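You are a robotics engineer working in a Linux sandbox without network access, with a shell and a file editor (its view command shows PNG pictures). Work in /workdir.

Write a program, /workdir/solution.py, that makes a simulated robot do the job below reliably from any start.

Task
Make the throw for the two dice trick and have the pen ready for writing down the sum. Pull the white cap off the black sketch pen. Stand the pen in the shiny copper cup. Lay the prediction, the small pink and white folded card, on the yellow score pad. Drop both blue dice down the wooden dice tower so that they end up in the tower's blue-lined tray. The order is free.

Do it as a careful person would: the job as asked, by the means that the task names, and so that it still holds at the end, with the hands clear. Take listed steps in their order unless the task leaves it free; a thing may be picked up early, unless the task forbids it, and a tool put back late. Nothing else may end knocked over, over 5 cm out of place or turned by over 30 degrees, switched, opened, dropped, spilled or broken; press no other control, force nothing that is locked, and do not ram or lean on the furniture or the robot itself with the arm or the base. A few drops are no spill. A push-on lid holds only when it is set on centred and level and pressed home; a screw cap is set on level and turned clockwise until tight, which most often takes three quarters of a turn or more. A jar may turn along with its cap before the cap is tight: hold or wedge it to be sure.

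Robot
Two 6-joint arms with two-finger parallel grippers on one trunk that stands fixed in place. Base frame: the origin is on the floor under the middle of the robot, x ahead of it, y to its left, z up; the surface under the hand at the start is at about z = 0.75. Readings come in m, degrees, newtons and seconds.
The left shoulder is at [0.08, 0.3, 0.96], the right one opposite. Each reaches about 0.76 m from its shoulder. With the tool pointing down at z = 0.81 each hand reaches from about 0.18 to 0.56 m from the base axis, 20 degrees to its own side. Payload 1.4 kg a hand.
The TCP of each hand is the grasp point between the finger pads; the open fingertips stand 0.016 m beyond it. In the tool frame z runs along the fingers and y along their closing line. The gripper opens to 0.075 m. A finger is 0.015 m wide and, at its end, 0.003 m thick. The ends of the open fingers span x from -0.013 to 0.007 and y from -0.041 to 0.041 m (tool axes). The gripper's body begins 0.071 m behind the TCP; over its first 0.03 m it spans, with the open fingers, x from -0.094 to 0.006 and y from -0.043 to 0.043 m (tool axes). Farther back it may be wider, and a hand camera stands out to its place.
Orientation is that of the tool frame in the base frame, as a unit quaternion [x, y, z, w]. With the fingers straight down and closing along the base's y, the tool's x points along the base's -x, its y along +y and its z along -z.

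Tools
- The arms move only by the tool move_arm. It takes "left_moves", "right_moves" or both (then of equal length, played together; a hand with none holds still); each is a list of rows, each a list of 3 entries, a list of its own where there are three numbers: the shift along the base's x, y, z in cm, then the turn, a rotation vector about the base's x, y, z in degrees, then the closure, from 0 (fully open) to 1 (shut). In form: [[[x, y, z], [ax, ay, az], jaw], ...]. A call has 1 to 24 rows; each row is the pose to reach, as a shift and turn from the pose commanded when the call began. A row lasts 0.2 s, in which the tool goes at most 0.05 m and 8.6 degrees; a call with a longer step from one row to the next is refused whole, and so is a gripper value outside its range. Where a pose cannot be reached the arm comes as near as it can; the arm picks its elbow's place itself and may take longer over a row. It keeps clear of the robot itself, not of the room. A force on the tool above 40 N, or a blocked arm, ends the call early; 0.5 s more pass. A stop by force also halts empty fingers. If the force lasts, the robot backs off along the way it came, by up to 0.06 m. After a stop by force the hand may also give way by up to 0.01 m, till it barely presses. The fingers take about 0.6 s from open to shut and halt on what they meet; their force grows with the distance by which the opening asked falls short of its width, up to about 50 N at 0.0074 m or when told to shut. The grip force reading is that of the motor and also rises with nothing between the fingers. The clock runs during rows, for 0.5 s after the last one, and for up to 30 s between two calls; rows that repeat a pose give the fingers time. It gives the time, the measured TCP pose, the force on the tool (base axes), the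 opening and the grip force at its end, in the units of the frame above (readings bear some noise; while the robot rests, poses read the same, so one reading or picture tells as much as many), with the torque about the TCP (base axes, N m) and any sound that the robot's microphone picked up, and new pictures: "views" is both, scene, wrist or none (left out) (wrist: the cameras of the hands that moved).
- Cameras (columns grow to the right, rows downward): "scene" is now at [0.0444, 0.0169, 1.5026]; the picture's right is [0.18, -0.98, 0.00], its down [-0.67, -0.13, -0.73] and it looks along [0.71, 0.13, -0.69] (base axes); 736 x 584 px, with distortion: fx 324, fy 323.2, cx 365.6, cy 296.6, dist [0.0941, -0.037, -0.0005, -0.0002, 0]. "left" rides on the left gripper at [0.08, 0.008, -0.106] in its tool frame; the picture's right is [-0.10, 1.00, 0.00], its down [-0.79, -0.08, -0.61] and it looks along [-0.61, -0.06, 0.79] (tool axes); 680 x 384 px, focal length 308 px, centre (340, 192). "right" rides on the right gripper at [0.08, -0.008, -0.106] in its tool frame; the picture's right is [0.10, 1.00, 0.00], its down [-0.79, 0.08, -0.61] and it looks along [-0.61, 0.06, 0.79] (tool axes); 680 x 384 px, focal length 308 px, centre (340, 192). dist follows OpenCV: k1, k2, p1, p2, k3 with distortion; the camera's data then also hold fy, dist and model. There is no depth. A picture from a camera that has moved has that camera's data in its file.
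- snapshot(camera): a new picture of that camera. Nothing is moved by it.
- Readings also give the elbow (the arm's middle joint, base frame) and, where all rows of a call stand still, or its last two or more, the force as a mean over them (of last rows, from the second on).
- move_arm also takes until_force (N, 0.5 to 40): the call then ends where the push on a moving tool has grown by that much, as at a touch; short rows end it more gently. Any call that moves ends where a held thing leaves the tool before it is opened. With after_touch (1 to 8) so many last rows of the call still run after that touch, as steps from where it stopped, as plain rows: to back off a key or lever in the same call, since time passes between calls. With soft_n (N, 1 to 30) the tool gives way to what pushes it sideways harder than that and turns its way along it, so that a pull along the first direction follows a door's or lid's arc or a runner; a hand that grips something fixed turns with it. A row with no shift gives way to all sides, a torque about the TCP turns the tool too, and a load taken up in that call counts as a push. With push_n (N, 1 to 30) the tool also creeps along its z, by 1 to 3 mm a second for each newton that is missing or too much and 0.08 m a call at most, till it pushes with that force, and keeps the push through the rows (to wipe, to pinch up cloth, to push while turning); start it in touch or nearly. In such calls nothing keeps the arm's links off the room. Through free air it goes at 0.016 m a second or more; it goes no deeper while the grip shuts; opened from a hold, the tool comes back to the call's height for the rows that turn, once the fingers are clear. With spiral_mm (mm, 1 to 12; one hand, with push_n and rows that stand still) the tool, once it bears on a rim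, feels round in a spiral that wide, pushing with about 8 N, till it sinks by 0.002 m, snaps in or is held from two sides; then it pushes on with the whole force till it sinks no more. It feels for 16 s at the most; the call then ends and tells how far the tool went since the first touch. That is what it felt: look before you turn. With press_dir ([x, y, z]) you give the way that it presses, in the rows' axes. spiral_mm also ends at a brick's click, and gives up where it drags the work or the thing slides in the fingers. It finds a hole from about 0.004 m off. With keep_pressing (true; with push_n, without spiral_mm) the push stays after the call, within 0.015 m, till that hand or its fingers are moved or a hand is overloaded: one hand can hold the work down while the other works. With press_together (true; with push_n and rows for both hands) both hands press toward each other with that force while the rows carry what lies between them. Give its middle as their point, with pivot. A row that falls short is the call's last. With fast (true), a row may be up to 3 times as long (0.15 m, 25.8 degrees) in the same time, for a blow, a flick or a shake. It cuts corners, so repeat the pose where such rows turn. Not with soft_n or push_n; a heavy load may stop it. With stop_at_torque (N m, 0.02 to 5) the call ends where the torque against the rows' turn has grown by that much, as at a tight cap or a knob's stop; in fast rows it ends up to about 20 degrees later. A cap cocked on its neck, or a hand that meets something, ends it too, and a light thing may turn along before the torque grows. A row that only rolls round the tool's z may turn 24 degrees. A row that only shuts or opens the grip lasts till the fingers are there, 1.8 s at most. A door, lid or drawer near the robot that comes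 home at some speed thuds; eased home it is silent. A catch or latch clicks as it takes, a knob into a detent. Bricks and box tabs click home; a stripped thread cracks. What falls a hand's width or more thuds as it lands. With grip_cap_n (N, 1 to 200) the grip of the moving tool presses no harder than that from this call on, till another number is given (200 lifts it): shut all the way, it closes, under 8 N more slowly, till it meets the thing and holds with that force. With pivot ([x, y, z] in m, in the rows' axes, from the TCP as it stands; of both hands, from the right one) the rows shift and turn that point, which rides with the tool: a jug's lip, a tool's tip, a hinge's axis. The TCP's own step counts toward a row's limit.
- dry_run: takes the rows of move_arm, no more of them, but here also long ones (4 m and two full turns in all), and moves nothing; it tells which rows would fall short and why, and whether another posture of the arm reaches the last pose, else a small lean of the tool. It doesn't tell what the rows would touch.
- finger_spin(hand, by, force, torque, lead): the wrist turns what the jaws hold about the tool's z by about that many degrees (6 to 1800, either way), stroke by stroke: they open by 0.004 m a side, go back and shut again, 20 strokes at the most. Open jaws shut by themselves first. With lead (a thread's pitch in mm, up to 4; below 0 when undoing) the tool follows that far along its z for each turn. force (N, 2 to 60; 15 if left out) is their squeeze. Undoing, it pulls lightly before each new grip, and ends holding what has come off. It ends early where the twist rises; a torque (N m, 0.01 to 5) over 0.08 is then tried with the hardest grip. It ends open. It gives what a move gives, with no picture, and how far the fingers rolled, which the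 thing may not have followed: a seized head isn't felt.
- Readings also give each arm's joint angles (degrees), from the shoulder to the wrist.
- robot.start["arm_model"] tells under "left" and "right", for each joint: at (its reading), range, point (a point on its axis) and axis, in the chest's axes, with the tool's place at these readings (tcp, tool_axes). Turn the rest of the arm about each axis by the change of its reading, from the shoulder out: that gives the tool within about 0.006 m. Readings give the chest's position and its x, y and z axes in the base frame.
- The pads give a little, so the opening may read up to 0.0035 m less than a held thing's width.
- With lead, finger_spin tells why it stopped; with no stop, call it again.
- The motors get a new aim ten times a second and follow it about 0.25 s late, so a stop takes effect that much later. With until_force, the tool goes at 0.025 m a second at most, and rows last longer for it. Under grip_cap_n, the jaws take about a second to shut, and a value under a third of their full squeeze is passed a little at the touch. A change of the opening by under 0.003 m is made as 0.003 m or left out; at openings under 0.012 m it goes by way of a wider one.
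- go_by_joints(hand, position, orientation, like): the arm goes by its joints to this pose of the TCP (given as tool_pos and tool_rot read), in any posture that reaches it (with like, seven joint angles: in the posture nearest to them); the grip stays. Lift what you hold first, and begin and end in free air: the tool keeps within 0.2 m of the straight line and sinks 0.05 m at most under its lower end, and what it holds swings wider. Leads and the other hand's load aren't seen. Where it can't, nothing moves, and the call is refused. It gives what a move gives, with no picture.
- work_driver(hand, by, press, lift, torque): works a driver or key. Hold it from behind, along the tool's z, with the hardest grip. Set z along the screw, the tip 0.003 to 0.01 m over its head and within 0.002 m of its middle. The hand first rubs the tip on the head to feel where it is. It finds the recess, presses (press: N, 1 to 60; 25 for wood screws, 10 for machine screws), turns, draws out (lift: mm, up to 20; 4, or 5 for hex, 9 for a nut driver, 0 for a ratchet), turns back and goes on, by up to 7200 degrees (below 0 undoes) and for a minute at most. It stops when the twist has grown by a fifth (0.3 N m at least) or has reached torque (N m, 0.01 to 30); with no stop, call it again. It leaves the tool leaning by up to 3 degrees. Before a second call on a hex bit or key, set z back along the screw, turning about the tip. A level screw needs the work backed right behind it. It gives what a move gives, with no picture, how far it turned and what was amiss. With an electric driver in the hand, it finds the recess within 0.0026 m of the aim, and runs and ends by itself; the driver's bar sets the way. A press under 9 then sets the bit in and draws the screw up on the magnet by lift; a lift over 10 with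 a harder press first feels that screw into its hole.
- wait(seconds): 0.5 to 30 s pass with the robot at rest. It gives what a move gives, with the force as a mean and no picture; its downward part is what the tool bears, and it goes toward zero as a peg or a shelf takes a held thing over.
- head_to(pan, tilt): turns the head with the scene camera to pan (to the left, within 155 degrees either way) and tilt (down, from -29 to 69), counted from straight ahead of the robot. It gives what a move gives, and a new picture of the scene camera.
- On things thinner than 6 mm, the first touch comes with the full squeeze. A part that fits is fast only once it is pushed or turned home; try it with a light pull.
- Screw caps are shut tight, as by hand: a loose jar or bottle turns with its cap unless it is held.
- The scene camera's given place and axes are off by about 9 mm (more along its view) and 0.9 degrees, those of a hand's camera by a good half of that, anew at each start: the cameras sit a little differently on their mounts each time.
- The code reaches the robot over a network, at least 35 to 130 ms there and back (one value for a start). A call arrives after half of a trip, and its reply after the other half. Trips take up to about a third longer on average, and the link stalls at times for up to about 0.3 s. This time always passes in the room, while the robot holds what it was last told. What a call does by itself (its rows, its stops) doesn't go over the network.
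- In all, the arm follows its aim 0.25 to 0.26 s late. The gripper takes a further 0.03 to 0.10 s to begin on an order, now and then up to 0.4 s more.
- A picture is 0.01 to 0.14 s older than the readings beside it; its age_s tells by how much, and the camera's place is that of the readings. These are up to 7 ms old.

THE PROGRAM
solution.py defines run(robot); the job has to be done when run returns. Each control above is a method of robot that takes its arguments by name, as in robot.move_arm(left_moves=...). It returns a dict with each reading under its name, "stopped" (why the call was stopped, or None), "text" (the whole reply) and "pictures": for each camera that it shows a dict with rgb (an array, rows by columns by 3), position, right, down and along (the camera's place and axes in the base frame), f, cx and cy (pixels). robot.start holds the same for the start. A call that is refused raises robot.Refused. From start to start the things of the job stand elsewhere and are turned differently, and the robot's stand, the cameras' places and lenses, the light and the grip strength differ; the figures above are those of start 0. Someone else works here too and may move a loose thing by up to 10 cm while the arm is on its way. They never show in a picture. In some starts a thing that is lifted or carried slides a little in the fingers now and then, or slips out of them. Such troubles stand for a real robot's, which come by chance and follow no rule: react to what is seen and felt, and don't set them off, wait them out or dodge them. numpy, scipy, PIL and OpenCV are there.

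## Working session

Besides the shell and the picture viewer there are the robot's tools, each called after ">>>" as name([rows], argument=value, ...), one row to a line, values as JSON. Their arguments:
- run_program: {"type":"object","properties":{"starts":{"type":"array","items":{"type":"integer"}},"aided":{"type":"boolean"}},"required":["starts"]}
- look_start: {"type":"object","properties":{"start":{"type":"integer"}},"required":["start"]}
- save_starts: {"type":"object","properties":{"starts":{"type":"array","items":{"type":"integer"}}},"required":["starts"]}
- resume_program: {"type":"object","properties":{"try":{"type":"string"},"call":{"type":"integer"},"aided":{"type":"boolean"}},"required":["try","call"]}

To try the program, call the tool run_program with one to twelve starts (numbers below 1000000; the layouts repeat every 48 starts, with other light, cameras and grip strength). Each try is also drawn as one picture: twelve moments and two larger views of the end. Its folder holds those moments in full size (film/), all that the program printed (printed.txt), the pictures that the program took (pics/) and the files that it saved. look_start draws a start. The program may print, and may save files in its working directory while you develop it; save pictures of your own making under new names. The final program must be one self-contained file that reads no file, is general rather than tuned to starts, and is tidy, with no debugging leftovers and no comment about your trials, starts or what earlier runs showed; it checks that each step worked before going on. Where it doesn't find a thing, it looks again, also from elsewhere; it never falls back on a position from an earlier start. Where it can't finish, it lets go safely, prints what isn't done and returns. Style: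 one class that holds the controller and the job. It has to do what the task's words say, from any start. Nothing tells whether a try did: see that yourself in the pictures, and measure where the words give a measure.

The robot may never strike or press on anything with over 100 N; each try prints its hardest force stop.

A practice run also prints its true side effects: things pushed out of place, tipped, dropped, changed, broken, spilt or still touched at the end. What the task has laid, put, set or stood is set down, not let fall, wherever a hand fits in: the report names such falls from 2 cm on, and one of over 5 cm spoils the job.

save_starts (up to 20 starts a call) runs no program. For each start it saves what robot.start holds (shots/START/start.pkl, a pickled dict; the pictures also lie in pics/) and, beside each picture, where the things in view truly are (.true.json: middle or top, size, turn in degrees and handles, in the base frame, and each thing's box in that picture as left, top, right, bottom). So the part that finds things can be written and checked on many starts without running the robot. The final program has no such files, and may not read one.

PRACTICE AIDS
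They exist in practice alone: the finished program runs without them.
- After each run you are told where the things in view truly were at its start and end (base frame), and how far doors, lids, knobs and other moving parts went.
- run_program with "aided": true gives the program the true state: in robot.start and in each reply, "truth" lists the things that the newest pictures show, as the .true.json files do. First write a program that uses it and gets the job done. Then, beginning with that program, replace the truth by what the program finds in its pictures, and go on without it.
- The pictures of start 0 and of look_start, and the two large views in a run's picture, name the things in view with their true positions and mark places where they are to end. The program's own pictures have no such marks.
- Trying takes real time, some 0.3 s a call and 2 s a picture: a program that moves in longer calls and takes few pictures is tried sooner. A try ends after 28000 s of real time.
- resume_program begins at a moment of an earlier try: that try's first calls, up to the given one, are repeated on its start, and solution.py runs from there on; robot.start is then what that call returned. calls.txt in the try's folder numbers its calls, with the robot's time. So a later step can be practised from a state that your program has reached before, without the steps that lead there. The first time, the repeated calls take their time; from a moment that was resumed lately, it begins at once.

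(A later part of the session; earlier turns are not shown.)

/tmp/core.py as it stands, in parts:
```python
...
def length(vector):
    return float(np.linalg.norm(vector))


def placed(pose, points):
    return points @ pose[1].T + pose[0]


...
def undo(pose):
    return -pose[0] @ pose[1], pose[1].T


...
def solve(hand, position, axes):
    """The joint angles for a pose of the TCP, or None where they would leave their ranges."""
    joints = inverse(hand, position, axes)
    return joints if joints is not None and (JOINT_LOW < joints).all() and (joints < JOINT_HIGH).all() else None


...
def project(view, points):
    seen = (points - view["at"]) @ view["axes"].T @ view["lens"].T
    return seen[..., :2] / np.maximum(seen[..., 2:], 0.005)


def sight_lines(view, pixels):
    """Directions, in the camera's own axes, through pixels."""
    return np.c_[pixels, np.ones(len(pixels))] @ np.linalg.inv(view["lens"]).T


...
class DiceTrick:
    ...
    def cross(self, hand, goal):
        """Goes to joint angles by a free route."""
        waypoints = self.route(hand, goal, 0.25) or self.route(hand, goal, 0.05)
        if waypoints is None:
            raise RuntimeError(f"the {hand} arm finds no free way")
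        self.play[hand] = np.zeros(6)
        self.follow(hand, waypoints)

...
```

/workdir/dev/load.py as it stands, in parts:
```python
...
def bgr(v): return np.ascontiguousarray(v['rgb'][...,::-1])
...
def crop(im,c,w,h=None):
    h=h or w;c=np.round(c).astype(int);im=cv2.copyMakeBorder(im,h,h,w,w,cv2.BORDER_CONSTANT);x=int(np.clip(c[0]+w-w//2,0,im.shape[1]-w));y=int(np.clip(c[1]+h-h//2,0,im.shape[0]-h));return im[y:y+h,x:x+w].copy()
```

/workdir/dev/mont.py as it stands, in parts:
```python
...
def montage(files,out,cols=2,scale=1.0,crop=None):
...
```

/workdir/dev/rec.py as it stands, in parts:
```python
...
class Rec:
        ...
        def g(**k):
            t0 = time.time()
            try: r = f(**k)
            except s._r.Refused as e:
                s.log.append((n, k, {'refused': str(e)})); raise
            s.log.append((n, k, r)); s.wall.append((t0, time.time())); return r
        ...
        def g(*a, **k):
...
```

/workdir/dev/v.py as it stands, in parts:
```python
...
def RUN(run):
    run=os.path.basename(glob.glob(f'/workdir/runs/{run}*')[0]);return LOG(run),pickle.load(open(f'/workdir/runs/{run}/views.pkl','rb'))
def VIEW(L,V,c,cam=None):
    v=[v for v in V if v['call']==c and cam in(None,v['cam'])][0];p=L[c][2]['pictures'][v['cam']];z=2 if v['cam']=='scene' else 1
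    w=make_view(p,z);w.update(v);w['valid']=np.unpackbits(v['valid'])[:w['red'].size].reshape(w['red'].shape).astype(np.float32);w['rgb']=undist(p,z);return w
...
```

>>> run_program(starts=[105,53,57,101,3,0], aided=true)

```text
start 105: the program ran to its end; ended at 780 s after 484 calls; force stops 0; side effects: none; picture: runs/023_start105/film.png
truly, at the start (base frame, m): black sketch pen middle [0.345, 0.144, 0.755], turned -85.0 degrees; copper cup top [0.301, 0.359, 0.754], turned 77.0 degrees; folded card middle [0.457, 0.293, 0.75], turned -50.0 degrees; score pad middle [0.654, 0.107, 0.754], turned 137.0 degrees; blue die middle [0.459, 0.159, 0.759], turned 101.0 degrees; dice tower middle [0.503, -0.29, 0.865], turned -136.0 degrees; blue die middle [0.502, 0.05, 0.759], turned -105.0 degrees; folded card leaf middle [0.452, 0.289, 0.764], turned to 0.3 degrees (shut -50.0, open 120.0); conjuring cup middle [0.301, 0.359, 0.79], turned 77.0 degrees; pen cap middle [0.34, 0.201, 0.755], turned -85.0 degrees; paper drawer middle [0.429, -0.5, 0.643], slid to 0.0 (shut 0.0, open 0.3)
truly, at the end (base frame, m): black sketch pen middle [0.345, 0.144, 0.755], turned -85.0 degrees; score pad middle [0.654, 0.107, 0.754], turned 137.0 degrees; blue die middle [0.413, -0.242, 0.765], turned -20.0 degrees; dice tower middle [0.501, -0.282, 0.865], turned -137.0 degrees; blue die middle [0.476, -0.201, 0.765], turned -6.0 degrees; card box right tab middle [0.774, -0.206, 0.76], turned to 80.0 degrees (shut 90.0, open 95.0); card box tongue middle [0.794, -0.186, 0.769], turned to -7.0 degrees (shut 0.0, open 95.0); card box flap middle [0.793, -0.185, 0.758], turned to 37.0 degrees (shut 0.0, open 90.0); card box middle [0.824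, -0.227, 0.76], turned -144.0 degrees; folded card leaf middle [0.452, 0.289, 0.764], turned to 0.3 degrees (shut -50.0, open 120.0)
truly, parts that move: folded card leaf turns from -50 (shut) to 120 (open) degrees: 0.3 at the start, 0.3 to 0.3 on the way, 0.3 at the end; paper drawer slides from 0 (shut) to 300 (open) mm: 0 at the start, 0 to 0 on the way, 0 at the end; dice drawer slides from 0 (shut) to 300 (open) mm: 0 at the start, 0 to 0 on the way, 0 at the end; card box tongue turns from 0 (shut) to 95 (open) degrees: -7 at the start, -7 to -7 on the way, -7 at the end; card box right tab turns from 90 (shut) to 95 (open) degrees: 80 at the start, 80 to 80 on the way, 80 at the end; card box flap turns from 0 (shut) to 90 (open) degrees: 37 at the start, 37 to 37 on the way, 37 at the end; dice cage turns from 0 (shut) to 180 (open) degrees: 0 at the start, 0 to 0 on the way, 0 at the end
15 drops

start 53: the program ran to its end; ended at 736 s after 512 calls; force stops 0; side effects: none; picture: runs/023_start53/film.png
truly, at the start (base frame, m): black sketch pen middle [0.395, 0.044, 0.755], turned -85.0 degrees; folded card middle [0.49, 0.09, 0.75], turned -155.0 degrees; score pad middle [0.635, 0.203, 0.754], turned 90.0 degrees; blue die middle [0.458, -0.056, 0.759], turned 126.0 degrees; dice tower middle [0.601, -0.247, 0.865], turned -107.0 degrees; blue die middle [0.653, -0.044, 0.759], turned -161.0 degrees; conjuring cup middle [0.389, 0.186, 0.79], turned 121.0 degrees; pen cap middle [0.39, 0.101, 0.755], turned -85.0 degrees; folded card leaf middle [0.487, 0.096, 0.764], turned to 0.3 degrees (shut -50.0, open 120.0); dice drawer middle [0.479, 0.5, 0.643], slid to 0.0 (shut 0.0, open 0.3); white die middle [0.585,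 0.595, 0.758], turned -40.0 degrees; paper drawer middle [0.479, -0.6, 0.643], slid to 0.0 (shut 0.0, open 0.3); dice tray middle [0.395, 0.685, 0.769], turned -88.0 degrees; white die middle [0.615, 0.65, 0.758], turned -110.0 degrees
truly, at the end (base frame, m): score pad middle [0.635, 0.203, 0.754], turned 90.0 degrees; blue die middle [0.546, -0.272, 0.765], turned 161.0 degrees; dice tower middle [0.602, -0.248, 0.865], turned -107.0 degrees; blue die middle [0.574, -0.218, 0.765], turned -77.0 degrees; playing card middle [0.857, -0.034, 0.771], turned -83.0 degrees
truly, parts that move: folded card leaf turns from -50 (shut) to 120 (open) degrees: 0.3 at the start, 0.3 to 0.3 on the way, 0.3 at the end; dice drawer slides from 0 (shut) to 300 (open) mm: 0 at the start, 0 to 0 on the way, 0 at the end; paper drawer slides from 0 (shut) to 300 (open) mm: 0 at the start, 0 to 0 on the way, 0 at the end; card box tongue turns from 0 (shut) to 95 (open) degrees: -7 at the start, -7 to -7 on the way, -7 at the end; card box flap turns from 0 (shut) to 90 (open) degrees: 37 at the start, 37 to 37 on the way, 37 at the end
19 drops

start 57: the program ran to its end; ended at 857 s after 569 calls; force stops 0; side effects: die on the floor; picture: runs/023_start57/film.png
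truly, at the start (base frame, m): black sketch pen middle [0.345, 0.144, 0.755], turned -85.0 degrees; folded card middle [0.457, 0.293, 0.75], turned -50.0 degrees; score pad middle [0.654, 0.107, 0.754], turned 137.0 degrees; blue die middle [0.459, 0.159, 0.759], turned 101.0 degrees; dice tower middle [0.503, -0.29, 0.865], turned -136.0 degrees; blue die middle [0.502, 0.05, 0.759], turned -105.0 degrees; folded card leaf middle [0.452, 0.289, 0.764], turned to 0.3 degrees (shut -50.0, open 120.0); conjuring cup middle [0.301, 0.359, 0.79], turned 77.0 degrees; pen cap middle [0.34, 0.201, 0.755], turned -85.0 degrees; paper drawer middle [0.429, -0.5, 0.643], slid to 0.0 (shut 0.0, open 0.3)
truly, at the end (base frame, m): black sketch pen middle [0.345, 0.144, 0.755], turned -85.0 degrees; score pad middle [0.654, 0.107, 0.754], turned 137.0 degrees; blue die middle [-1.256, -0.003, 0.009], turned -142.0 degrees; dice tower middle [0.503, -0.288, 0.865], turned -136.0 degrees; blue die middle [0.458, -0.226, 0.765], turned -145.0 degrees; folded card leaf middle [0.452, 0.289, 0.764], turned to 0.3 degrees (shut -50.0, open 120.0); dice cage middle [0.81, -0.694, 0.901], turned to 0.0 degrees (shut 0.0, open 180.0)
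truly, parts that move: folded card leaf turns from -50 (shut) to 120 (open) degrees: 0.3 at the start, 0.3 to 0.3 on the way, 0.3 at the end; paper drawer slides from 0 (shut) to 300 (open) mm: 0 at the start, 0 to 0 on the way, 0 at the end; dice drawer slides from 0 (shut) to 300 (open) mm: 0 at the start, 0 to 0 on the way, 0 at the end; card box right tab turns from 90 (shut) to 95 (open) degrees: 80 at the start, 80 to 80 on the way, 80 at the end; card box tongue turns from 0 (shut) to 95 (open) degrees: -7 at the start, -7 to -7 on the way, -7 at the end; card box flap turns from 0 (shut) to 90 (open) degrees: 37 at the start, 37 to 37 on the way, 37 at the end; dice cage turns from 0 (shut) to 180 (open) degrees: 0 at the start, 0 to 0 on the way, 0 at the end
22 drops

start 101: the program ran to its end; ended at 747 s after 524 calls; force stops 0; side effects: none; picture: runs/023_start101/film.png
truly, at the start (base frame, m): black sketch pen middle [0.395, 0.044, 0.755], turned -85.0 degrees; folded card middle [0.49, 0.09, 0.75], turned -155.0 degrees; score pad middle [0.635, 0.203, 0.754], turned 90.0 degrees; blue die middle [0.458, -0.056, 0.759], turned 126.0 degrees; dice tower middle [0.601, -0.247, 0.865], turned -107.0 degrees; blue die middle [0.653, -0.044, 0.759], turned -161.0 degrees; conjuring cup middle [0.389, 0.186, 0.79], turned 121.0 degrees; pen cap middle [0.39, 0.101, 0.755], turned -85.0 degrees; folded card leaf middle [0.487, 0.096, 0.764], turned to 0.3 degrees (shut -50.0, open 120.0); dice drawer middle [0.479, 0.5, 0.643], slid to 0.0 (shut 0.0, open 0.3); white die middle [0.585, 0.595, 0.758], turned -40.0 degrees; white die middle [0.55, 0.65, 0.758], turned -78.0 degrees; dice tray middle [0.395, 0.685, 0.769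], turned -88.0 degrees; white die middle [0.615, 0.65, 0.758], turned -110.0 degrees
truly, at the end (base frame, m): score pad middle [0.635, 0.203, 0.754], turned 90.0 degrees; blue die middle [0.476, -0.25, 0.765], turned -25.0 degrees; dice tower middle [0.599, -0.247, 0.865], turned -107.0 degrees; blue die middle [0.52, -0.251, 0.765], turned -118.0 degrees; card box tongue middle [0.844, -0.286, 0.769], turned to -7.0 degrees (shut 0.0, open 95.0); card box flap middle [0.843, -0.285, 0.758], turned to 37.0 degrees (shut 0.0, open 90.0); card box middle [0.874, -0.327, 0.76], turned -144.0 degrees; playing card middle [0.857, -0.034, 0.771], turned -83.0 degrees
truly, parts that move: folded card leaf turns from -50 (shut) to 120 (open) degrees: 0.3 at the start, 0.3 to 0.3 on the way, 0.3 at the end; dice drawer slides from 0 (shut) to 300 (open) mm: 0 at the start, 0 to 0 on the way, 0 at the end; card box tongue turns from 0 (shut) to 95 (open) degrees: -7 at the start, -7 to -7 on the way, -7 at the end; card box flap turns from 0 (shut) to 90 (open) degrees: 37 at the start, 37 to 37 on the way, 37 at the end; paper drawer slides from 0 (shut) to 300 (open) mm: 0 at the start, 0 to 0 on the way, 0 at the end
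20 drops

start 3: the program ran to its end; ended at 211 s after 107 calls; force stops 0; side effects: none; picture: runs/023_start3/film.png
truly, at the start (base frame, m): black sketch pen middle [0.395, 0.094, 0.755], turned -85.0 degrees; copper cup top [0.444, 0.274, 0.754], turned -100.0 degrees; folded card middle [0.53, 0.216, 0.75], turned -170.0 degrees; score pad middle [0.664, 0.194, 0.754], turned 114.0 degrees; blue die middle [0.427, -0.042, 0.759], turned -93.0 degrees; dice tower middle [0.546, -0.247, 0.865], turned -133.0 degrees; blue die middle [0.56, 0.069, 0.759], turned -114.0 degrees; conjuring cup middle [0.444, 0.274, 0.79], turned -100.0 degrees; folded card leaf middle [0.529, 0.223, 0.764], turned to 0.3 degrees (shut -50.0, open 120.0); pen cap middle [0.39, 0.151, 0.755], turned -85.0 degrees; paper drawer middle [0.479, -0.55, 0.643], slid to 0.0 (shut 0.0, open 0.3); dice drawer middle [0.479, 0.55, 0.643], slid to 0.0 (shut 0.0, open 0.3); white die middle [0.585, 0.645, 0.758], turned -40.0 degrees
truly, at the end (base frame, m): folded card middle [0.53, 0.216, 0.75], turned -170.0 degrees; score pad middle [0.664, 0.194, 0.754], turned 114.0 degrees; blue die middle [0.564, -0.215, 0.765], turned -40.0 degrees; dice tower middle [0.546, -0.247, 0.865], turned -133.0 degrees; blue die middle [0.56, -0.272, 0.765], turned 131.0 degrees
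truly, parts that move: folded card leaf turns from -50 (shut) to 120 (open) degrees: 0.3 at the start, 0.3 to 0.3 on the way, 0.3 at the end; paper drawer slides from 0 (shut) to 300 (open) mm: 0 at the start, 0 to 0 on the way, 0 at the end; dice drawer slides from 0 (shut) to 300 (open) mm: 0 at the start, 0 to 0 on the way, 0 at the end; card box tongue turns from 0 (shut) to 95 (open) degrees: -7 at the start, -7 to -7 on the way, -7 at the end; card box flap turns from 0 (shut) to 90 (open) degrees: 37 at the start, 37 to 37 on the way, 37 at the end
3 drops

start 0: the program ran to its end; ended at 150 s after 73 calls; force stops 0; side effects: die on the floor; picture: runs/023_start0/film.png
truly, at the start (base frame, m): black sketch pen middle [0.445, 0.144, 0.755], turned -85.0 degrees; copper cup top [0.396, 0.354, 0.754], turned -2.0 degrees; folded card middle [0.582, 0.338, 0.75], turned 8.0 degrees; score pad middle [0.733, 0.208, 0.754], turned -98.0 degrees; blue die middle [0.531, 0.08, 0.759], turned -82.0 degrees; dice tower middle [0.635, -0.199, 0.865], turned -105.0 degrees; blue die middle [0.721, 0.028, 0.759], turned 0.0 degrees; conjuring cup middle [0.396, 0.354, 0.79], turned -2.0 degrees; pen cap middle [0.44, 0.201, 0.755], turned -85.0 degrees; folded card leaf middle [0.583, 0.331, 0.764], turned to 0.3 degrees (shut -50.0, open 120.0); paper drawer middle [0.529, -0.5, 0.643], slid to 0.0 (shut 0.0, open 0.3); dice drawer middle [0.529, 0.6, 0.643], slid to 0.0 (shut 0.0, open 0.3)
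truly, at the end (base frame, m): black sketch pen middle [0.445, 0.144, 0.755], turned -85.0 degrees; score pad middle [0.733, 0.208, 0.754], turned -98.0 degrees; blue die middle [-0.227, -0.246, 0.009], turned 58.0 degrees; dice tower middle [0.635, -0.199, 0.865], turned -105.0 degrees; blue die middle [0.721, 0.028, 0.759], turned 0.0 degrees
truly, parts that move: folded card leaf turns from -50 (shut) to 120 (open) degrees: 0.3 at the start, 0.3 to 0.3 on the way, 0.3 at the end; paper drawer slides from 0 (shut) to 300 (open) mm: 0 at the start, 0 to 0 on the way, 0 at the end; dice drawer slides from 0 (shut) to 300 (open) mm: 0 at the start, 0 to 0 on the way, 0 at the end; card box tongue turns from 0 (shut) to 95 (open) degrees: -7 at the start, -7 to -7 on the way, -7 at the end; card box flap turns from 0 (shut) to 90 (open) degrees: 37 at the start, 37 to 37 on the way, 37 at the end
2 drops
```

```bash
cd /workdir; cat > dev/t_d2.py <<'E'
import sys,glob,json,collections,numpy as np
D=collections.defaultdict(list)
for p in sys.argv[1:]:
  for f in sorted(glob.glob(f'/workdir/runs/{p}*/drops.txt')):
    for l in open(f):
        if l.startswith('{'):
            j=json.loads(l);j['run']=f.split('/')[-2];D[tuple(j['cond'])].append(j)
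        elif 'v' in sys.argv: print(f.split('/')[-2],l.strip()[:100])
for c in sorted(D):
    E=np.array([j['end'] for j in D[c]]);A=np.array([j['at'] for j in D[c]])
    out=(np.abs(E[:,0])>56)|(np.abs(E[:,1])>135)
    print(c,'n',len(E),'out',out.sum(),'at',A.mean(0).round(),A.std(0).round(),'end y',sorted(E[~out,1].astype(int).tolist()))
    for j,o in zip(D[c],out):
        if o: print('   OUT',j['run'],j['at'],[t[1:] for t in j['tr'][:4]])
E
python3 dev/t_d2.py 023 022 v
```

```text
023_start101 Setback: the right hand missed the first die
023_start101 Setback: the first die has been moved
023_start105 Setback: the right hand missed the first die
023_start105 Setback: the right hand missed the first die
023_start105 Setback: the right hand missed the first die
023_start105 Setback: the right hand missed the first die
023_start105 Setback: the right hand missed the first die
023_start105 Setback: the right hand missed the first die
023_start105 Setback: the right hand missed the first die
023_start53 Setback: the right hand missed the first die
023_start53 Setback: the right arm can't reach
023_start53 Setback: the right arm can't reach
022_start53 Setback: the right arm can't reach
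022_start53 Setback: the first die has been moved
(0, 55, 218) n 2 out 0 at [  0.  52. 215.] [0. 6. 5.] end y [-40, -21]
(0, 55, 250) n 1 out 0 at [  1.  52. 249.] [0. 0. 0.] end y [-28]
(0, 58, 216) n 13 out 1 at [  1.  56. 215.] [2. 3. 2.] end y [-115, -113, -112, -108, -87, -76, -73, -71, -61, -60, -38, 13]
   OUT 023_start57 [0.0, 57.0, 215.0] [[-87, -313, 16], [-92, -320, 14], [-95, -326, 12], [-95, -335, 11]]
(0, 72, 216) n 15 out 2 at [  1.  70. 215.] [2. 2. 2.] end y [-107, -101, -78, -68, -66, -55, -54, -53, -39, -30, -12, -4, 27]
   OUT 023_start53 [-0.0, 73.0, 216.0] [[-13, -120, 46], [-14, -138, 52], [-13, -159, 46], [-13, -180, 15]]
   OUT 023_start57 [2.0, 71.0, 217.0] [[5, -332, 25], [10, -331, 18], [16, -321, 13], [29, -314, 13]]
(0, 79, 218) n 1 out 0 at [  0.  77. 222.] [0. 0. 0.] end y [-15]
(0, 88, 216) n 24 out 0 at [  0.  85. 216.] [2. 2. 3.] end y [-104, -102, -89, -87, -86, -81, -77, -77, -76, -73, -72, -70, -63, -36, -35, -34, -32, -32, -30, -21, -10, -8, -8, -5]
(0, 101, 216) n 29 out 3 at [ -0.  98. 215.] [2. 3. 3.] end y [-110, -109, -107, -105, -105, -105, -102, -101, -99, -99, -89, -82, -81, -79, -78, -75, -69, -67, -67, -63, -62, -58, -43, -30, -9, 20]
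   OUT 023_start0 [1.0, 102.0, 216.0] [[48, -434, -91], [61, -480, -195], [72, -517, -309], [83, -554, -447]]
   OUT 023_start101 [1.0, 91.0, 219.0] [[17, -52, 21], [39, -106, 44], [47, -138, 51], [54, -171, 34]]
   OUT 023_start57 [-0.0, 100.0, 215.0] [[421, -437, -417], [456, -475, -575], [555, -621, -714], [607, -707, -723]]
(0, 103, 218) n 1 out 0 at [ -3. 101. 221.] [0. 0. 0.] end y [2]
(0, 103, 250) n 3 out 0 at [  3.  98. 250.] [2. 3. 4.] end y [-83, -73, 13]
```

```bash
cd /workdir; which gcc cc g++ clang tcc rustc go; python3 -c "import numba" 2>&1 | tail -1; cat > /tmp/p.py <<'E'
exec(open('/workdir/dev/v.py').read().split("if __name__")[0])
# list hand views that look into the mouth or the exit
out=[]
for run in sorted(os.listdir('runs')):
    if run[:3] not in('018','019','020','021'): continue
    V=pickle.load(open(f'runs/{run}/views.pkl','rb'))
    for v in V:
        if 'tower' in v['places'] and v['cam']!='scene':
            p=placed(undo(v['places']['tower']),v['at']);ax=v['axes'][2]@v['places']['tower'][1]
            for n,t in(('mouth',np.array([0,.079,.2])),('exit',np.array([0,.05,.03]))):
                d=t-p;r=length(d)
                if d@ax/r>.8 and r<.33 and (n=='mouth' and -d[2]/r>.8 or n=='exit' and d[1]/r>.7): out.append((n,round(-d[2]/r,2),run,v['call'],(p*1e3).round().tolist()))
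for n in('mouth','exit'):
    o=sorted([x for x in out if x[0]==n],reverse=n=='mouth');print(len(o));[print(x) for x in o[:8]]
for s in range(20):
    f=glob.glob(f'shots/{s}/**/*scene*.true.json',recursive=True)
    if f:
        T=json.load(open(f[0]));T=T if isinstance(T,list) else T.get('things',T)
        print(s,[(t['centre'][:2],t['yaw']) for t in T if 'tower' in t['name']],end='; ')
E
python3 /tmp/p.py
```

```text
ModuleNotFoundError: No module named 'numba'
5
('mouth', np.float64(0.97), '021_start60', 19, [-20.0, 35.0, 400.0])
('mouth', np.float64(0.97), '021_start291', 19, [34.0, 43.0, 398.0])
('mouth', np.float64(0.97), '021_start203635', 19, [50.0, 74.0, 399.0])
('mouth', np.float64(0.97), '021_start154', 20, [29.0, 39.0, 398.0])
('mouth', np.float64(0.97), '021_start105', 19, [32.0, 42.0, 399.0])
18
('exit', np.float64(0.43), '018_start18', 258, [-168.0, -184.0, 169.0])
('exit', np.float64(0.48), '019_start3', 14, [-5.0, -228.0, 183.0])
('exit', np.float64(0.48), '021_start203635', 123, [93.0, -127.0, 141.0])
('exit', np.float64(0.49), '018_start18', 224, [-121.0, -193.0, 184.0])
('exit', np.float64(0.49), '018_start18', 246, [-124.0, -193.0, 185.0])
('exit', np.float64(0.49), '021_start105', 103, [121.0, -116.0, 147.0])
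('exit', np.float64(0.5), '021_start105', 86, [14.0, -210.0, 180.0])
('exit', np.float64(0.51), '019_start7', 150, [-54.0, -205.0, 186.0])
0 [([0.635, -0.199], -105.0)]; 1 [([0.677, -0.336], 23.0)]; 2 [([0.617, -0.331], 26.0)]; 3 [([0.546, -0.247], -133.0)]; 4 [([0.566, -0.239], -38.0)]; 5 [([0.601, -0.247], -107.0)]; 6 [([0.602, -0.287], 19.0)]; 7 [([0.61, -0.076], -69.0)]; 8 [([0.672, -0.285], -179.0)]; 9 [([0.503, -0.29], -136.0)]; 10 [([0.513, -0.266], -128.0)]; 11 [([0.543, -0.385], 133.0)]; 12 [([0.467, -0.302], -60.0)]; 13 [([0.615, -0.374], -155.0)]; 14 [([0.635, -0.225], -177.0)]; 15 [([0.629, -0.072], -9.0)]; 16 [([0.562, -0.244], -178.0)]; 17 [([0.543, -0.335], -30.0)]; 18 [([0.609, -0.184], -78.0)]; 19 [([0.537, -0.219], -174.0)]; which: no gcc in (/usr/local/sbin:/usr/local/bin:/usr/sbin:/usr/bin:/sbin:/bin)
which: no cc in (/usr/local/sbin:/usr/local/bin:/usr/sbin:/usr/bin:/sbin:/bin)
which: no g++ in (/usr/local/sbin:/usr/local/bin:/usr/sbin:/usr/bin:/sbin:/bin)
which: no clang in (/usr/local/sbin:/usr/local/bin:/usr/sbin:/usr/bin:/sbin:/bin)
which: no tcc in (/usr/local/sbin:/usr/local/bin:/usr/sbin:/usr/bin:/sbin:/bin)
which: no rustc in (/usr/local/sbin:/usr/local/bin:/usr/sbin:/usr/bin:/sbin:/bin)
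which: no go in (/usr/local/sbin:/usr/local/bin:/usr/sbin:/usr/bin:/sbin:/bin)
```

```bash
cd /workdir; cat > /tmp/p.py <<'E'
exec(open('/workdir/dev/v.py').read().split("if __name__")[0])
ims=[]
for run,c,t,z in(('021_start105',19,(0,.079,.2),3),('021_start203635',19,(0,.079,.2),3),('019_start3',14,(0,.05,.04),4),('021_start203635',123,(0,.05,.04),3),('021_start105',103,(0,.05,.04),3),('018_start18',258,(0,.05,.04),4)):
    L,V=RUN(run);w=VIEW(L,V,c);P=w['places']['tower']
    im=cv2.resize((255*(bgr(w)/255.)**.55).astype(np.uint8),None,fx=z,fy=z,interpolation=cv2.INTER_CUBIC)
    def ln(a,b,col): 
        q=((project(w,placed(P,np.array([a,b])/1e3))+.5)*z).astype(int);cv2.line(im,tuple(q[0].tolist()),tuple(q[1].tolist()),col,1)
    if t[2]>.1:
        for zz in(230,210,190,170,150): ln((-40,119,zz),(-30,119,zz),(0,255,0)); ln((-40,119,zz),(-40,39,zz),(0,255,255)) if zz in(230,170) else 0
    else:
        for zz in range(10,100,10): ln((-52,31,zz),(-44,31,zz),(0,255,0))
        for y in range(-10,50,10): ln((-5,y,7),(5,y,7),(0,255,255))
    ims.append(crop(im,(project(w,placed(P,np.array(t)))+.5)*z,520,520))
montage(ims,'view/a.png',3)
E
python3 /tmp/p.py
```

```text
(no output)
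```

View /workdir/view/a.png

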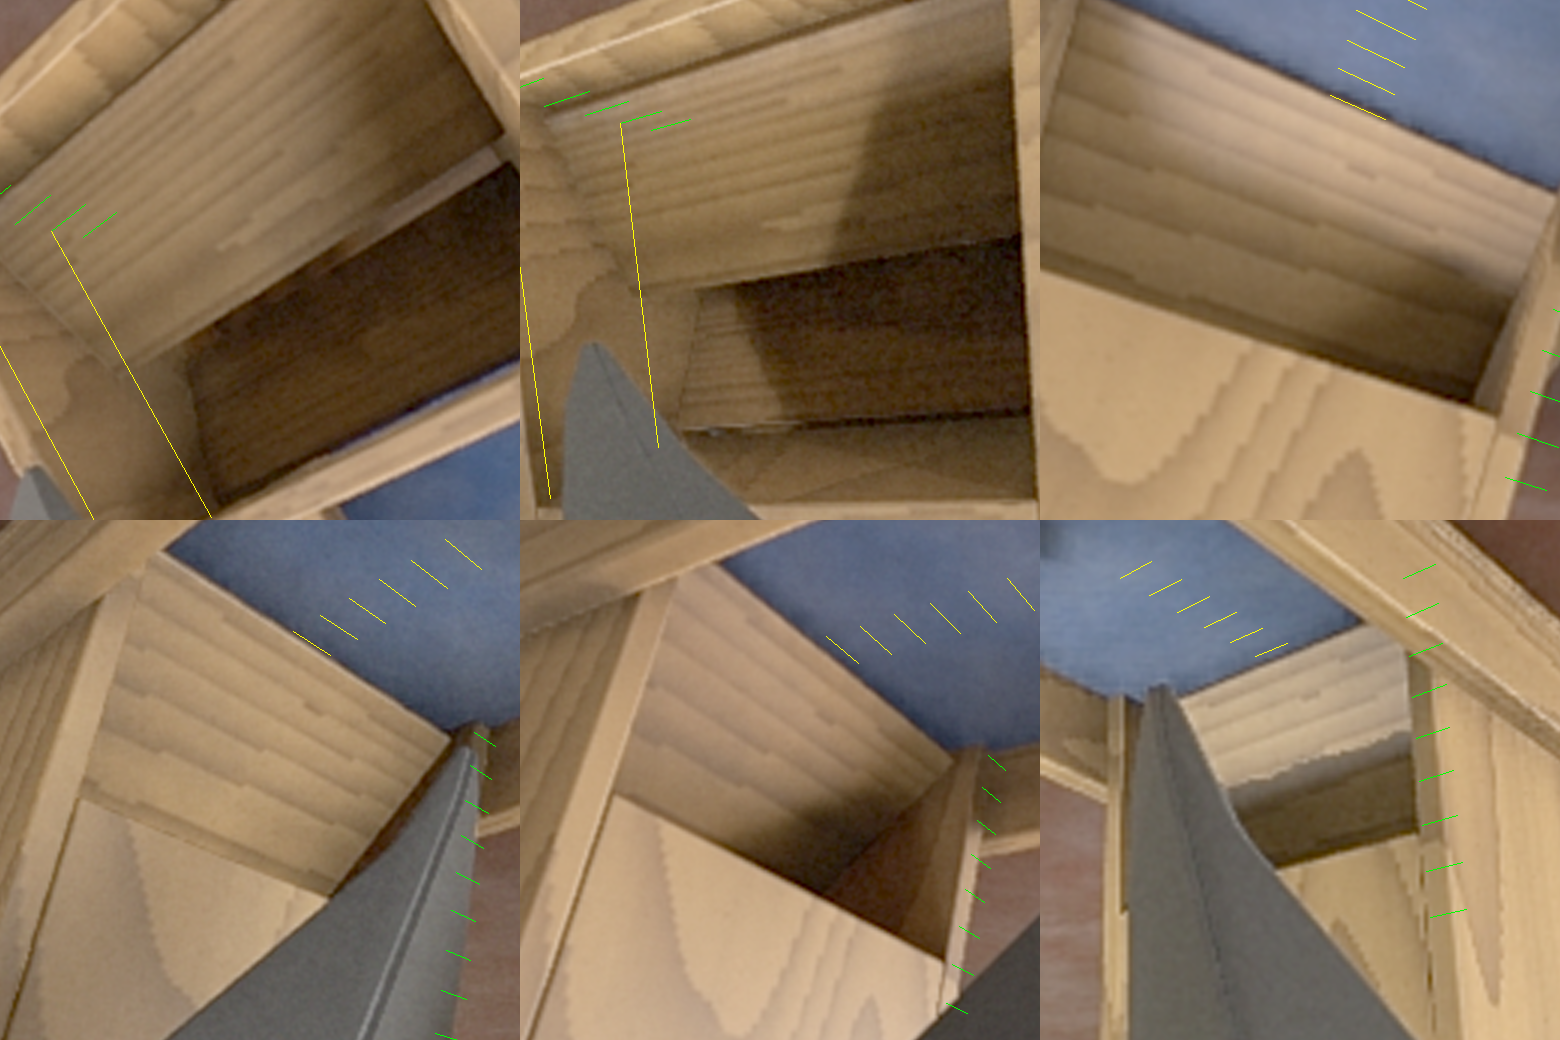

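```bash
cd /workdir; cat > /tmp/p.py <<'E'
exec(open('/workdir/dev/v.py').read().split("if __name__")[0])
def ray(run,c,t,z):
    L,V=RUN(run);w=VIEW(L,V,c);P=w['places']['tower'];ctr=(project(w,placed(P,np.array(t)))+.5)*z
    def f(u,v):
        px=(np.array([u,v])-260+ctr)/z-.5;d=(sight_lines(w,px[None])@w['axes'])[0]@P[1];o=placed(undo(P),w['at']);return o*1e3,d
    return f
def hit(r,ax,val): o,d=r;return (o+d*(val-o[ax])/d[ax]).round(1)
f=ray('021_start203635',19,(0,.079,.2),3);g=ray('021_start105',19,(0,.079,.2),3)
print('rim',hit(f(478,0),2,230),hit(f(519,500),2,230),hit(f(100,513),2,230),hit(f(5,75),2,230),hit(g(430,0),2,230),hit(g(0,215),2,230))
for X in(-40,-42):
  print(X,'A b1 top',hit(f(28,135),0,X),'b1 low',hit(f(120,293),0,X),'b2 top',hit(f(158,430),0,X),'b2 mid',hit(f(178,292),0,X))
  print(X,'B b1 up',hit(g(0,258),0,X),'b1 low',hit(g(132,370),0,X),'b2 top',hit(g(218,502),0,X),'b2 mid',hit(g(186,345),0,X))
def tri(a,b):
    A=np.array([a[1][1:],-b[1][1:]]).T;s=np.linalg.solve(A,b[0][1:]-a[0][1:]);return (a[0][1:]+s[0]*a[1][1:]).round(1)
print('b1 low',tri(f(300,267),g(220,312)),'b2 top',tri(f(350,422),g(300,468)),'b1 top',tri(f(200,75),g(120,128)))
h=ray('021_start105',103,(0,.05,.04),3);k=ray('021_start203635',123,(0,.05,.04),3)
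print('ramp foot',hit(h(198,45),2,6),hit(h(432,243),2,6),hit(k(165,32),2,6),hit(k(447,217),2,6))
print('ramp side',hit(h(300,372),0,-41),hit(h(432,243),0,-41),hit(k(330,376),0,-41),hit(k(447,217),0,-41))
print('door',hit(h(97,277),1,33),hit(h(425,440),1,33))
E
python3 /tmp/p.py; python3 - <<'E'
import json,glob
for f in glob.glob('/workdir/shots/0/**/*scene*.true.json',recursive=True)[:1]:
    T=json.load(open(f));T=T if isinstance(T,list) else T.get('things',T)
    for t in T:
        if 'tower' in t['name'] or 'blue' in t['name']: print(t)
E
```

```text
rim [ 38.8 108.4 230. ] [ 39.8  36.6 230. ] [-25.6  35.6 230. ] [-33.7 120.8 230. ] [ 38.4  91.2 230. ] [-27.7 107.7 230. ]
-40 A b1 top [-40.  113.  210.2] b1 low [-40.   77.9 170.5] b2 top [-40.   41.  155.5] b2 mid [-40.   76.1 128.4]
-40 B b1 up [-40.  108.8 207.8] b1 low [-40.   79.3 167.9] b2 top [-40.   41.7 160.2] b2 mid [-40.   85.6 115.5]
-42 A b1 top [-42.  113.9 206. ] b1 low [-42.   78.  165.4] b2 top [-42.   40.3 150.1] b2 mid [-42.   76.2 122.3]
-42 B b1 up [-42.  110.7 202.5] b1 low [-42.   80.4 161.5] b2 top [-42.   41.7 153.5] b2 mid [-42.   86.9 107.6]
b1 low [ 76.5 188.6] b2 top [ 40.4 161.7] b1 top [115.4 204.6]
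ramp foot [29.5 46.1  6. ] [-48.6  47.7   6. ] [34.8 41.9  6. ] [-45.7  43.8   6. ]
ramp side [-41.   78.5  45. ] [-41.   40.3  12.3] [-41.   77.7  47.2] [-41.   38.   10.6]
door [40.7 33.  71.1] [-43.1  33.   69. ]
{'name': 'blue die', 'centre': [0.531, 0.08, 0.759], 'size': [0.018, 0.018, 0.018], 'yaw': -82.0, 'tilt': 0, 'foot_top_z': [0.75, 0.768], 'box': [370, 369, 377, 378]}
{'name': 'dice tower', 'centre': [0.635, -0.199, 0.865], 'size': [0.112, 0.27, 0.23], 'yaw': -105.0, 'tilt': 0, 'foot_top_z': [0.75, 0.98], 'box': [444, 268, 531, 412]}
{'name': 'blue die', 'centre': [0.721, 0.028, 0.759], 'size': [0.018, 0.018, 0.018], 'yaw': 0.0, 'tilt': 0, 'foot_top_z': [0.75, 0.768], 'box': [396, 321, 403, 328]}
```

```bash
cd /workdir; python3 - <<'E'
import glob,json,numpy as np
n=0
for f in sorted(glob.glob('runs/023*/drops.txt')):
    for l in open(f):
        if l.startswith('{'):
            j=json.loads(l);t=np.array([[x[0] or np.nan]+x[1:] for x in j['tr']])
            if len(t) and (t[0,2]>-20 and t[0,3]>20 or t[:,3].min()<0 ) and n<22: n+=1;print(j['cond'][1],' '.join(f"{(x[0]-t[0,0])*1e3:.0f}:{x[1]:.0f},{x[2]:.0f},{x[3]:.0f}" for x in t[:7]),'end',j['end'][1])
E
head -c 600 runs/023_start57/calls.txt; sed -n 40,75p runs/023_start57/calls.txt | cut -c1-100
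```

```text
101 0:48,-434,-91 nan:61,-480,-195 nan:72,-517,-309 nan:83,-554,-447 nan:95,-591,-597 nan:129,-619,-600 nan:157,-642,-629 end -820.0
101 0:26,-15,27 nan:36,-56,21 nan:34,-86,19 nan:31,-113,28 nan:26,-103,17 nan:24,-102,20 nan:23,-102,17 end -105.0
101 0:-3,15,28 nan:-10,-14,26 nan:-14,-34,24 nan:-14,-48,19 nan:-19,-64,19 nan:-21,-71,21 nan:-22,-78,20 end -82.0
101 0:0,15,21 nan:-4,7,40 nan:-7,1,38 nan:-9,-8,20 nan:-3,-23,19 nan:-2,-31,26 nan:-2,-41,18 end -75.0
101 0:-4,-7,37 nan:-6,-28,22 nan:-5,-35,24 nan:-5,-43,19 nan:-8,-43,19 nan:-12,-43,16 nan:-18,-41,17 end -43.0
101 0:421,-437,-417 nan:456,-475,-575 nan:555,-621,-714 nan:607,-707,-723 nan:654,-785,-715 nan:689,-837,-688 nan:731,-905,-676 end -1428.0
88 0:19,-7,24 nan:3,-6,18 nan:-6,-8,17 nan:-11,-7,19 nan:-14,-7,17 nan:-15,-9,16 nan:-15,-10,16 end -10.0
1 4.2 s move_arm
2 7.8 s move_arm
3 8.9 s head_to
4 9.9 s snapshot
5 22.5 s move_arm
6 23.5 s move_arm
7 26.6 s move_arm
8 27.6 s move_arm
9 33.0 s move_arm
10 36.6 s move_arm
11 39.8 s move_arm
12 40.7 s move_arm
13 43.3 s move_arm
14 44.3 s move_arm
15 50.6 s move_arm
16 50.7 s snapshot
17 57.8 s snapshot
18 65.0 s snapshot
19 70.0 s move_arm
20 71.0 s move_arm
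21 71.5 s snapshot
22 73.3 s move_arm
23 78.0 s move_arm
24 82.3 s move_arm
25 85.9 s move_arm
26 86.8 s move_arm
27 87.3 s snapshot
28 89.5 s move_arm
29 91.0 s move_arm
30 92.2 s move_arm
31 93.2 s move_arm
32 93.2 s snapshot
33 96.40 110.1 s move_arm
41 110.2 s dry_run
42 110.2 s dry_run
43 110.2 s dry_run
44 110.3 s dry_run
45 110.3 s dry_run
46 110.4 s dry_run
47 110.4 s dry_run
48 110.5 s dry_run
49 112.7 s move_arm
50 113.7 s move_arm
51 119.5 s move_arm
52 120.4 s move_arm
53 122.5 s move_arm
54 124.4 s move_arm
55 125.6 s move_arm
56 127.8 s move_arm
57 132.1 s move_arm
58 133.0 s move_arm
59 135.4 s move_arm
60 136.5 s move_arm
61 138.3 s move_arm
62 139.6 s move_arm
63 139.6 s dry_run
64 139.7 s dry_run
65 139.7 s dry_run
66 139.8 s dry_run
67 139.8 s dry_run
68 139.8 s dry_run
69 139.9 s dry_run
70 139.9 s dry_run
71 142.3 s move_arm
72 143.3 s move_arm
73 148.0 s move_arm
74 149.0 s move_arm
75 150.8 s move_arm
```

```bash
cd /workdir; cat > dev/dsim.py <<'E'
import numpy as np,sys,time,itertools
from scipy.spatial.transform import Rotation as Ro
f4=np.float32
H=9e-3
PTS=np.array([p for p in itertools.product((-1,0,1),repeat=3) if np.abs(p).sum()>=2],f4)*H
WT=np.where(np.abs(PTS).sum(1)>2.5*H,1,.5).astype(f4)
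def seg(a,b,t):
    a=np.array(a)/1e3;b=np.array(b)/1e3;u=(b-a)/np.linalg.norm(b-a);n=np.array([-u[1],u[0]]);n*=np.sign(n[1]) if abs(n[1])>1e-6 else 1
    return ((a+b)/2-n*t/2e3).astype(f4),u.astype(f4),n.astype(f4),np.linalg.norm(b-a)/2,t/2e3
SEG=[seg((123,215),(78,170),5),seg((33,163),(88,110),5),seg((128,87),(30,0),30)]
def rect(y0,y1,z0,z1): return np.array([y0+y1,z0+z1],f4)/2e3,np.array([1,0],f4),np.array([0,1],f4),(y1-y0)/2e3,(z1-z0)/2e3
SEG+=[rect(30,38,70,230),rect(118,140,0,230),rect(-135,-127,-30,30),rect(-135,100,-30,6)]
def sim(p,R,v=None,e=.35,mu=.5,T=1.0,dt=2.5e-4):
    N=len(p);p=p.astype(f4).copy();R=R.astype(f4).copy();v=np.zeros((N,3),f4) if v is None else v.astype(f4);w=np.zeros((N,3),f4)
    om=2*np.pi/ .012;z=-np.log(e)/np.hypot(np.pi,np.log(e))*1.25;k=om**2*.5;c=2*z*om*.5;I=(2*H)**2/6
    ex=np.full(N,np.nan);idx=np.arange(N);out=np.zeros(N,bool);endy=np.zeros(N)
    for s in range(int(T/dt)):
        r=(R.reshape(-1,3)@PTS.T).reshape(-1,3,len(PTS));X=p[:,:,None]+r
        I_,J_,D_,Nn=[],[],[],[]
        for ctr,u,n,hu,hn in SEG:
            a=(p[:,1:]-ctr)@u;b=(p[:,1:]-ctr)@n;m=np.nonzero((np.abs(a)<hu+.016)&(np.abs(b)<hn+.016))[0]
            if not len(m): continue
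            y=X[m,1]-ctr[0];zz=X[m,2]-ctr[1];a=y*u[0]+zz*u[1];b=y*n[0]+zz*n[1];da=hu-np.abs(a);db=hn-np.abs(b)
            i,j=np.nonzero((da>0)&(db>0))
            if not len(i): continue
            a,b,da,db=a[i,j],b[i,j],da[i,j],db[i,j];nn=np.where((da<db)[:,None],np.sign(a)[:,None]*u,np.sign(b)[:,None]*n)
            I_.append(m[i]);J_.append(j);D_.append(np.minimum(da,db));Nn.append(np.c_[np.zeros(len(i),f4),nn])
        m=np.nonzero(np.abs(p[:,0])>.024)[0]
        if len(m):
            x=X[m,0];sh=X[m,1]>.03;d=np.abs(x)-np.where(sh,.04,.048);top=np.where(sh,1,.03-X[m,2]);i,j=np.nonzero((d>0)&(top>0)&(d<.008))
            if len(i):
                d,top=d[i,j],top[i,j];nn=np.zeros((len(i),3),f4);nn[:,0]=-np.sign(x[i,j])*(d<top);nn[:,2]=d>=top
                I_.append(m[i]);J_.append(j);D_.append(np.minimum(d,top));Nn.append(nn)
        v[:,2]-=9.81*dt
        if I_:
            i,j,d,n=map(np.concatenate,(I_,J_,D_,Nn));rr=r[i,:,j];vc=v[i]+np.cross(w[i],rr);vn=(vc*n).sum(1)
            cnt=np.bincount(i,WT[j],len(p))[i];wt=WT[j]/np.sqrt(np.maximum(cnt,1))
            fn=np.maximum(k*d-c*vn,0)*wt;vt=vc-vn[:,None]*n;sp=np.linalg.norm(vt,axis=1)+1e-9
            F=fn[:,None]*n-(np.minimum(mu*fn,sp*.15/dt*WT[j]/np.maximum(cnt,1))/sp)[:,None]*vt;Tq=np.cross(rr,F)/I
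            for a in range(3): v[:,a]+=np.bincount(i,F[:,a],len(p))*dt;w[:,a]+=np.bincount(i,Tq[:,a],len(p))*dt
        p+=v*dt;R+=dt*np.cross(w[:,None,:],R.transpose(0,2,1)).transpose(0,2,1).astype(f4)
        if s%8==0:
            R=(1.5*R-.5*R@R.transpose(0,2,1)@R).astype(f4);E=(.5*(v**2).sum(1)+.5*I*(w**2).sum(1))/9.81+p[:,2]-.015
            new=np.isnan(ex[idx])&(p[:,1]<.015);ex[idx[new]]=E[new]
            o=(p[:,1]<-.137)|(np.abs(p[:,0])>.058);out[idx[o]]=True;keep=~(o|(E<.012));endy[idx]=p[:,1]
            idx,p,v,w,R=idx[keep],p[keep],v[keep],w[keep],R[keep]
            if not len(idx): break
    return out,ex*1e3
def batch(conds,n,rng,**k):
    P,Rs,Vs=[],[],[]
    for c in conds:
        x,y,z,th=c[:4];P.append((np.array([x,y,z])+rng.normal(0,2,(n,3)))/1e3)
        Rs.append(Ro.random(n,random_state=rng).as_matrix() if th is None else (Ro.from_rotvec(rng.normal(0,3,(n,3)),degrees=True)*Ro.from_rotvec(th if np.ndim(th) else [th,0,0],degrees=True)).as_matrix())
        Vs.append(np.zeros((n,3))+(c[4] if len(c)>4 else 0))
    o,e=sim(np.vstack(P),np.vstack(Rs),np.vstack(Vs),**k);return o.reshape(-1,n),e.reshape(-1,n)
if __name__=='__main__':
    rng=np.random.default_rng(0)
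    for e,mu in eval(sys.argv[1]):
        t=time.time();o,E=batch([(0,y,z,None) for y in(58,72,88,101) for z in(216,250)],150,rng,e=e,mu=mu)
        print(e,mu,'out',o.mean(1).round(2),'E',np.nanmean(E,1).round(),np.isnan(E).mean().round(2),round(time.time()-t),flush=True)
E
(OMP_NUM_THREADS=1 python3 dev/dsim.py "[(.25,.3),(.25,.6),(.25,1.)]" >/tmp/a 2>&1 & OMP_NUM_THREADS=1 python3 dev/dsim.py "[(.45,.3),(.45,.6),(.45,1.)]" >/tmp/b 2>&1; wait); cat /tmp/a /tmp/b
```

```text
0.25 0.3 out [0. 0. 0. 0. 0. 0. 0. 0.] E [25. 28. 24. 24. 24. 24. 23. 24.] 0.02 4
0.25 0.6 out [0. 0. 0. 0. 0. 0. 0. 0.] E [32. 30. 29. 27. 30. 30. 29. 29.] 0.36 5
0.25 1.0 out [0. 0. 0. 0. 0. 0. 0. 0.] E [33. 34. 32. 32. 36. 31. 33. 30.] 0.24 5
0.45 0.3 out [0.   0.   0.   0.01 0.   0.   0.   0.  ] E [35. 31. 32. 32. 32. 31. 32. 33.] 0.01 5
0.45 0.6 out [0.01 0.01 0.   0.   0.01 0.   0.   0.  ] E [38. 40. 38. 39. 39. 44. 39. 41.] 0.17 5
0.45 1.0 out [0.01 0.   0.   0.   0.   0.   0.01 0.  ] E [44. 39. 43. 44. 39. 41. 41. 44.] 0.15 6
```

```bash
cd /workdir; cat > /tmp/q.py <<'E'
import sys;sys.path.insert(0,'/workdir/dev')
from dsim import *
rng=np.random.default_rng(0)
e,mu=eval(sys.argv[1])
for name,conds in dict(rand=[(0,y,z,None) for z in(216,250) for y in(58,72,88,101)],side=[(24,y,216,None) for y in(58,72,88,101)],
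   al0=[(0,y,216,0) for y in(55,65,75,85,95)],al22=[(0,y,216,22) for y in(55,65,75,85,95)],al45=[(0,y,216,45) for y in(55,65,75,85,95)],al67=[(0,y,216,67) for y in(55,65,75,85,95)],
   low=[(0,y,z,None) for y,z in((55,200),(65,195),(80,195),(88,202))],lowal=[(0,y,z,45) for y,z in((55,200),(65,195),(80,190),(88,198))]).items():
    o,E=batch(conds,700,rng,e=e,mu=mu,T=1.3);print(e,mu,name,'out%',(o.mean(1)*100).round(1),'E',np.nanmean(E,1).round(),np.isnan(E).mean().round(2),flush=True)
E
(OMP_NUM_THREADS=1 python3 /tmp/q.py ".65,.5" >/tmp/a 2>&1 & OMP_NUM_THREADS=1 python3 /tmp/q.py ".6,1." >/tmp/b 2>&1; wait); cat /tmp/a /tmp/b
```

```text
0.65 0.5 rand out% [3.  4.  3.6 3.3 4.  4.  4.4 3.6] E [46. 49. 48. 50. 46. 47. 48. 50.] 0.12
0.65 0.5 side out% [4.4 2.4 4.3 3.7] E [47. 47. 49. 49.] 0.11
0.65 0.5 al0 out% [4.7 3.7 4.6 4.1 2.9] E [54. 55. 50. 51. 48.] 0.1
0.65 0.5 al22 out% [3.4 2.6 4.6 3.9 5.1] E [49. 44. 50. 51. 50.] 0.1
0.65 0.5 al45 out% [3.4 3.4 3.7 3.1 3.4] E [44. 46. 50. 48. 49.] 0.11
0.65 0.5 al67 out% [2.  1.9 4.4 5.3 4.4] E [41. 42. 50. 51. 50.] 0.11
0.65 0.5 low out% [4.3 4.4 4.4 4. ] E [49. 47. 49. 49.] 0.11
0.65 0.5 lowal out% [2.4 3.9 4.9 3.3] E [48. 50. 48. 48.] 0.1
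0.6 1.0 rand out% [2.  2.4 2.  2.3 2.4 2.1 2.3 2.3] E [48. 48. 49. 51. 47. 49. 49. 48.] 0.14
0.6 1.0 side out% [2.3 2.7 2.4 2.4] E [48. 48. 49. 48.] 0.13
0.6 1.0 al0 out% [4.4 4.  2.4 3.  2.6] E [57. 57. 50. 51. 50.] 0.11
0.6 1.0 al22 out% [3.1 2.  2.6 2.7 2.6] E [49. 47. 49. 49. 51.] 0.14
0.6 1.0 al45 out% [3.1 2.3 1.4 2.9 1.9] E [49. 46. 48. 51. 49.] 0.14
0.6 1.0 al67 out% [1.4 1.9 1.9 2.7 3.3] E [46. 45. 49. 48. 50.] 0.13
0.6 1.0 low out% [3.  1.9 1.3 2.1] E [51. 47. 50. 50.] 0.15
0.6 1.0 lowal out% [3.7 2.6 3.7 3.1] E [52. 50. 52. 51.] 0.14
```

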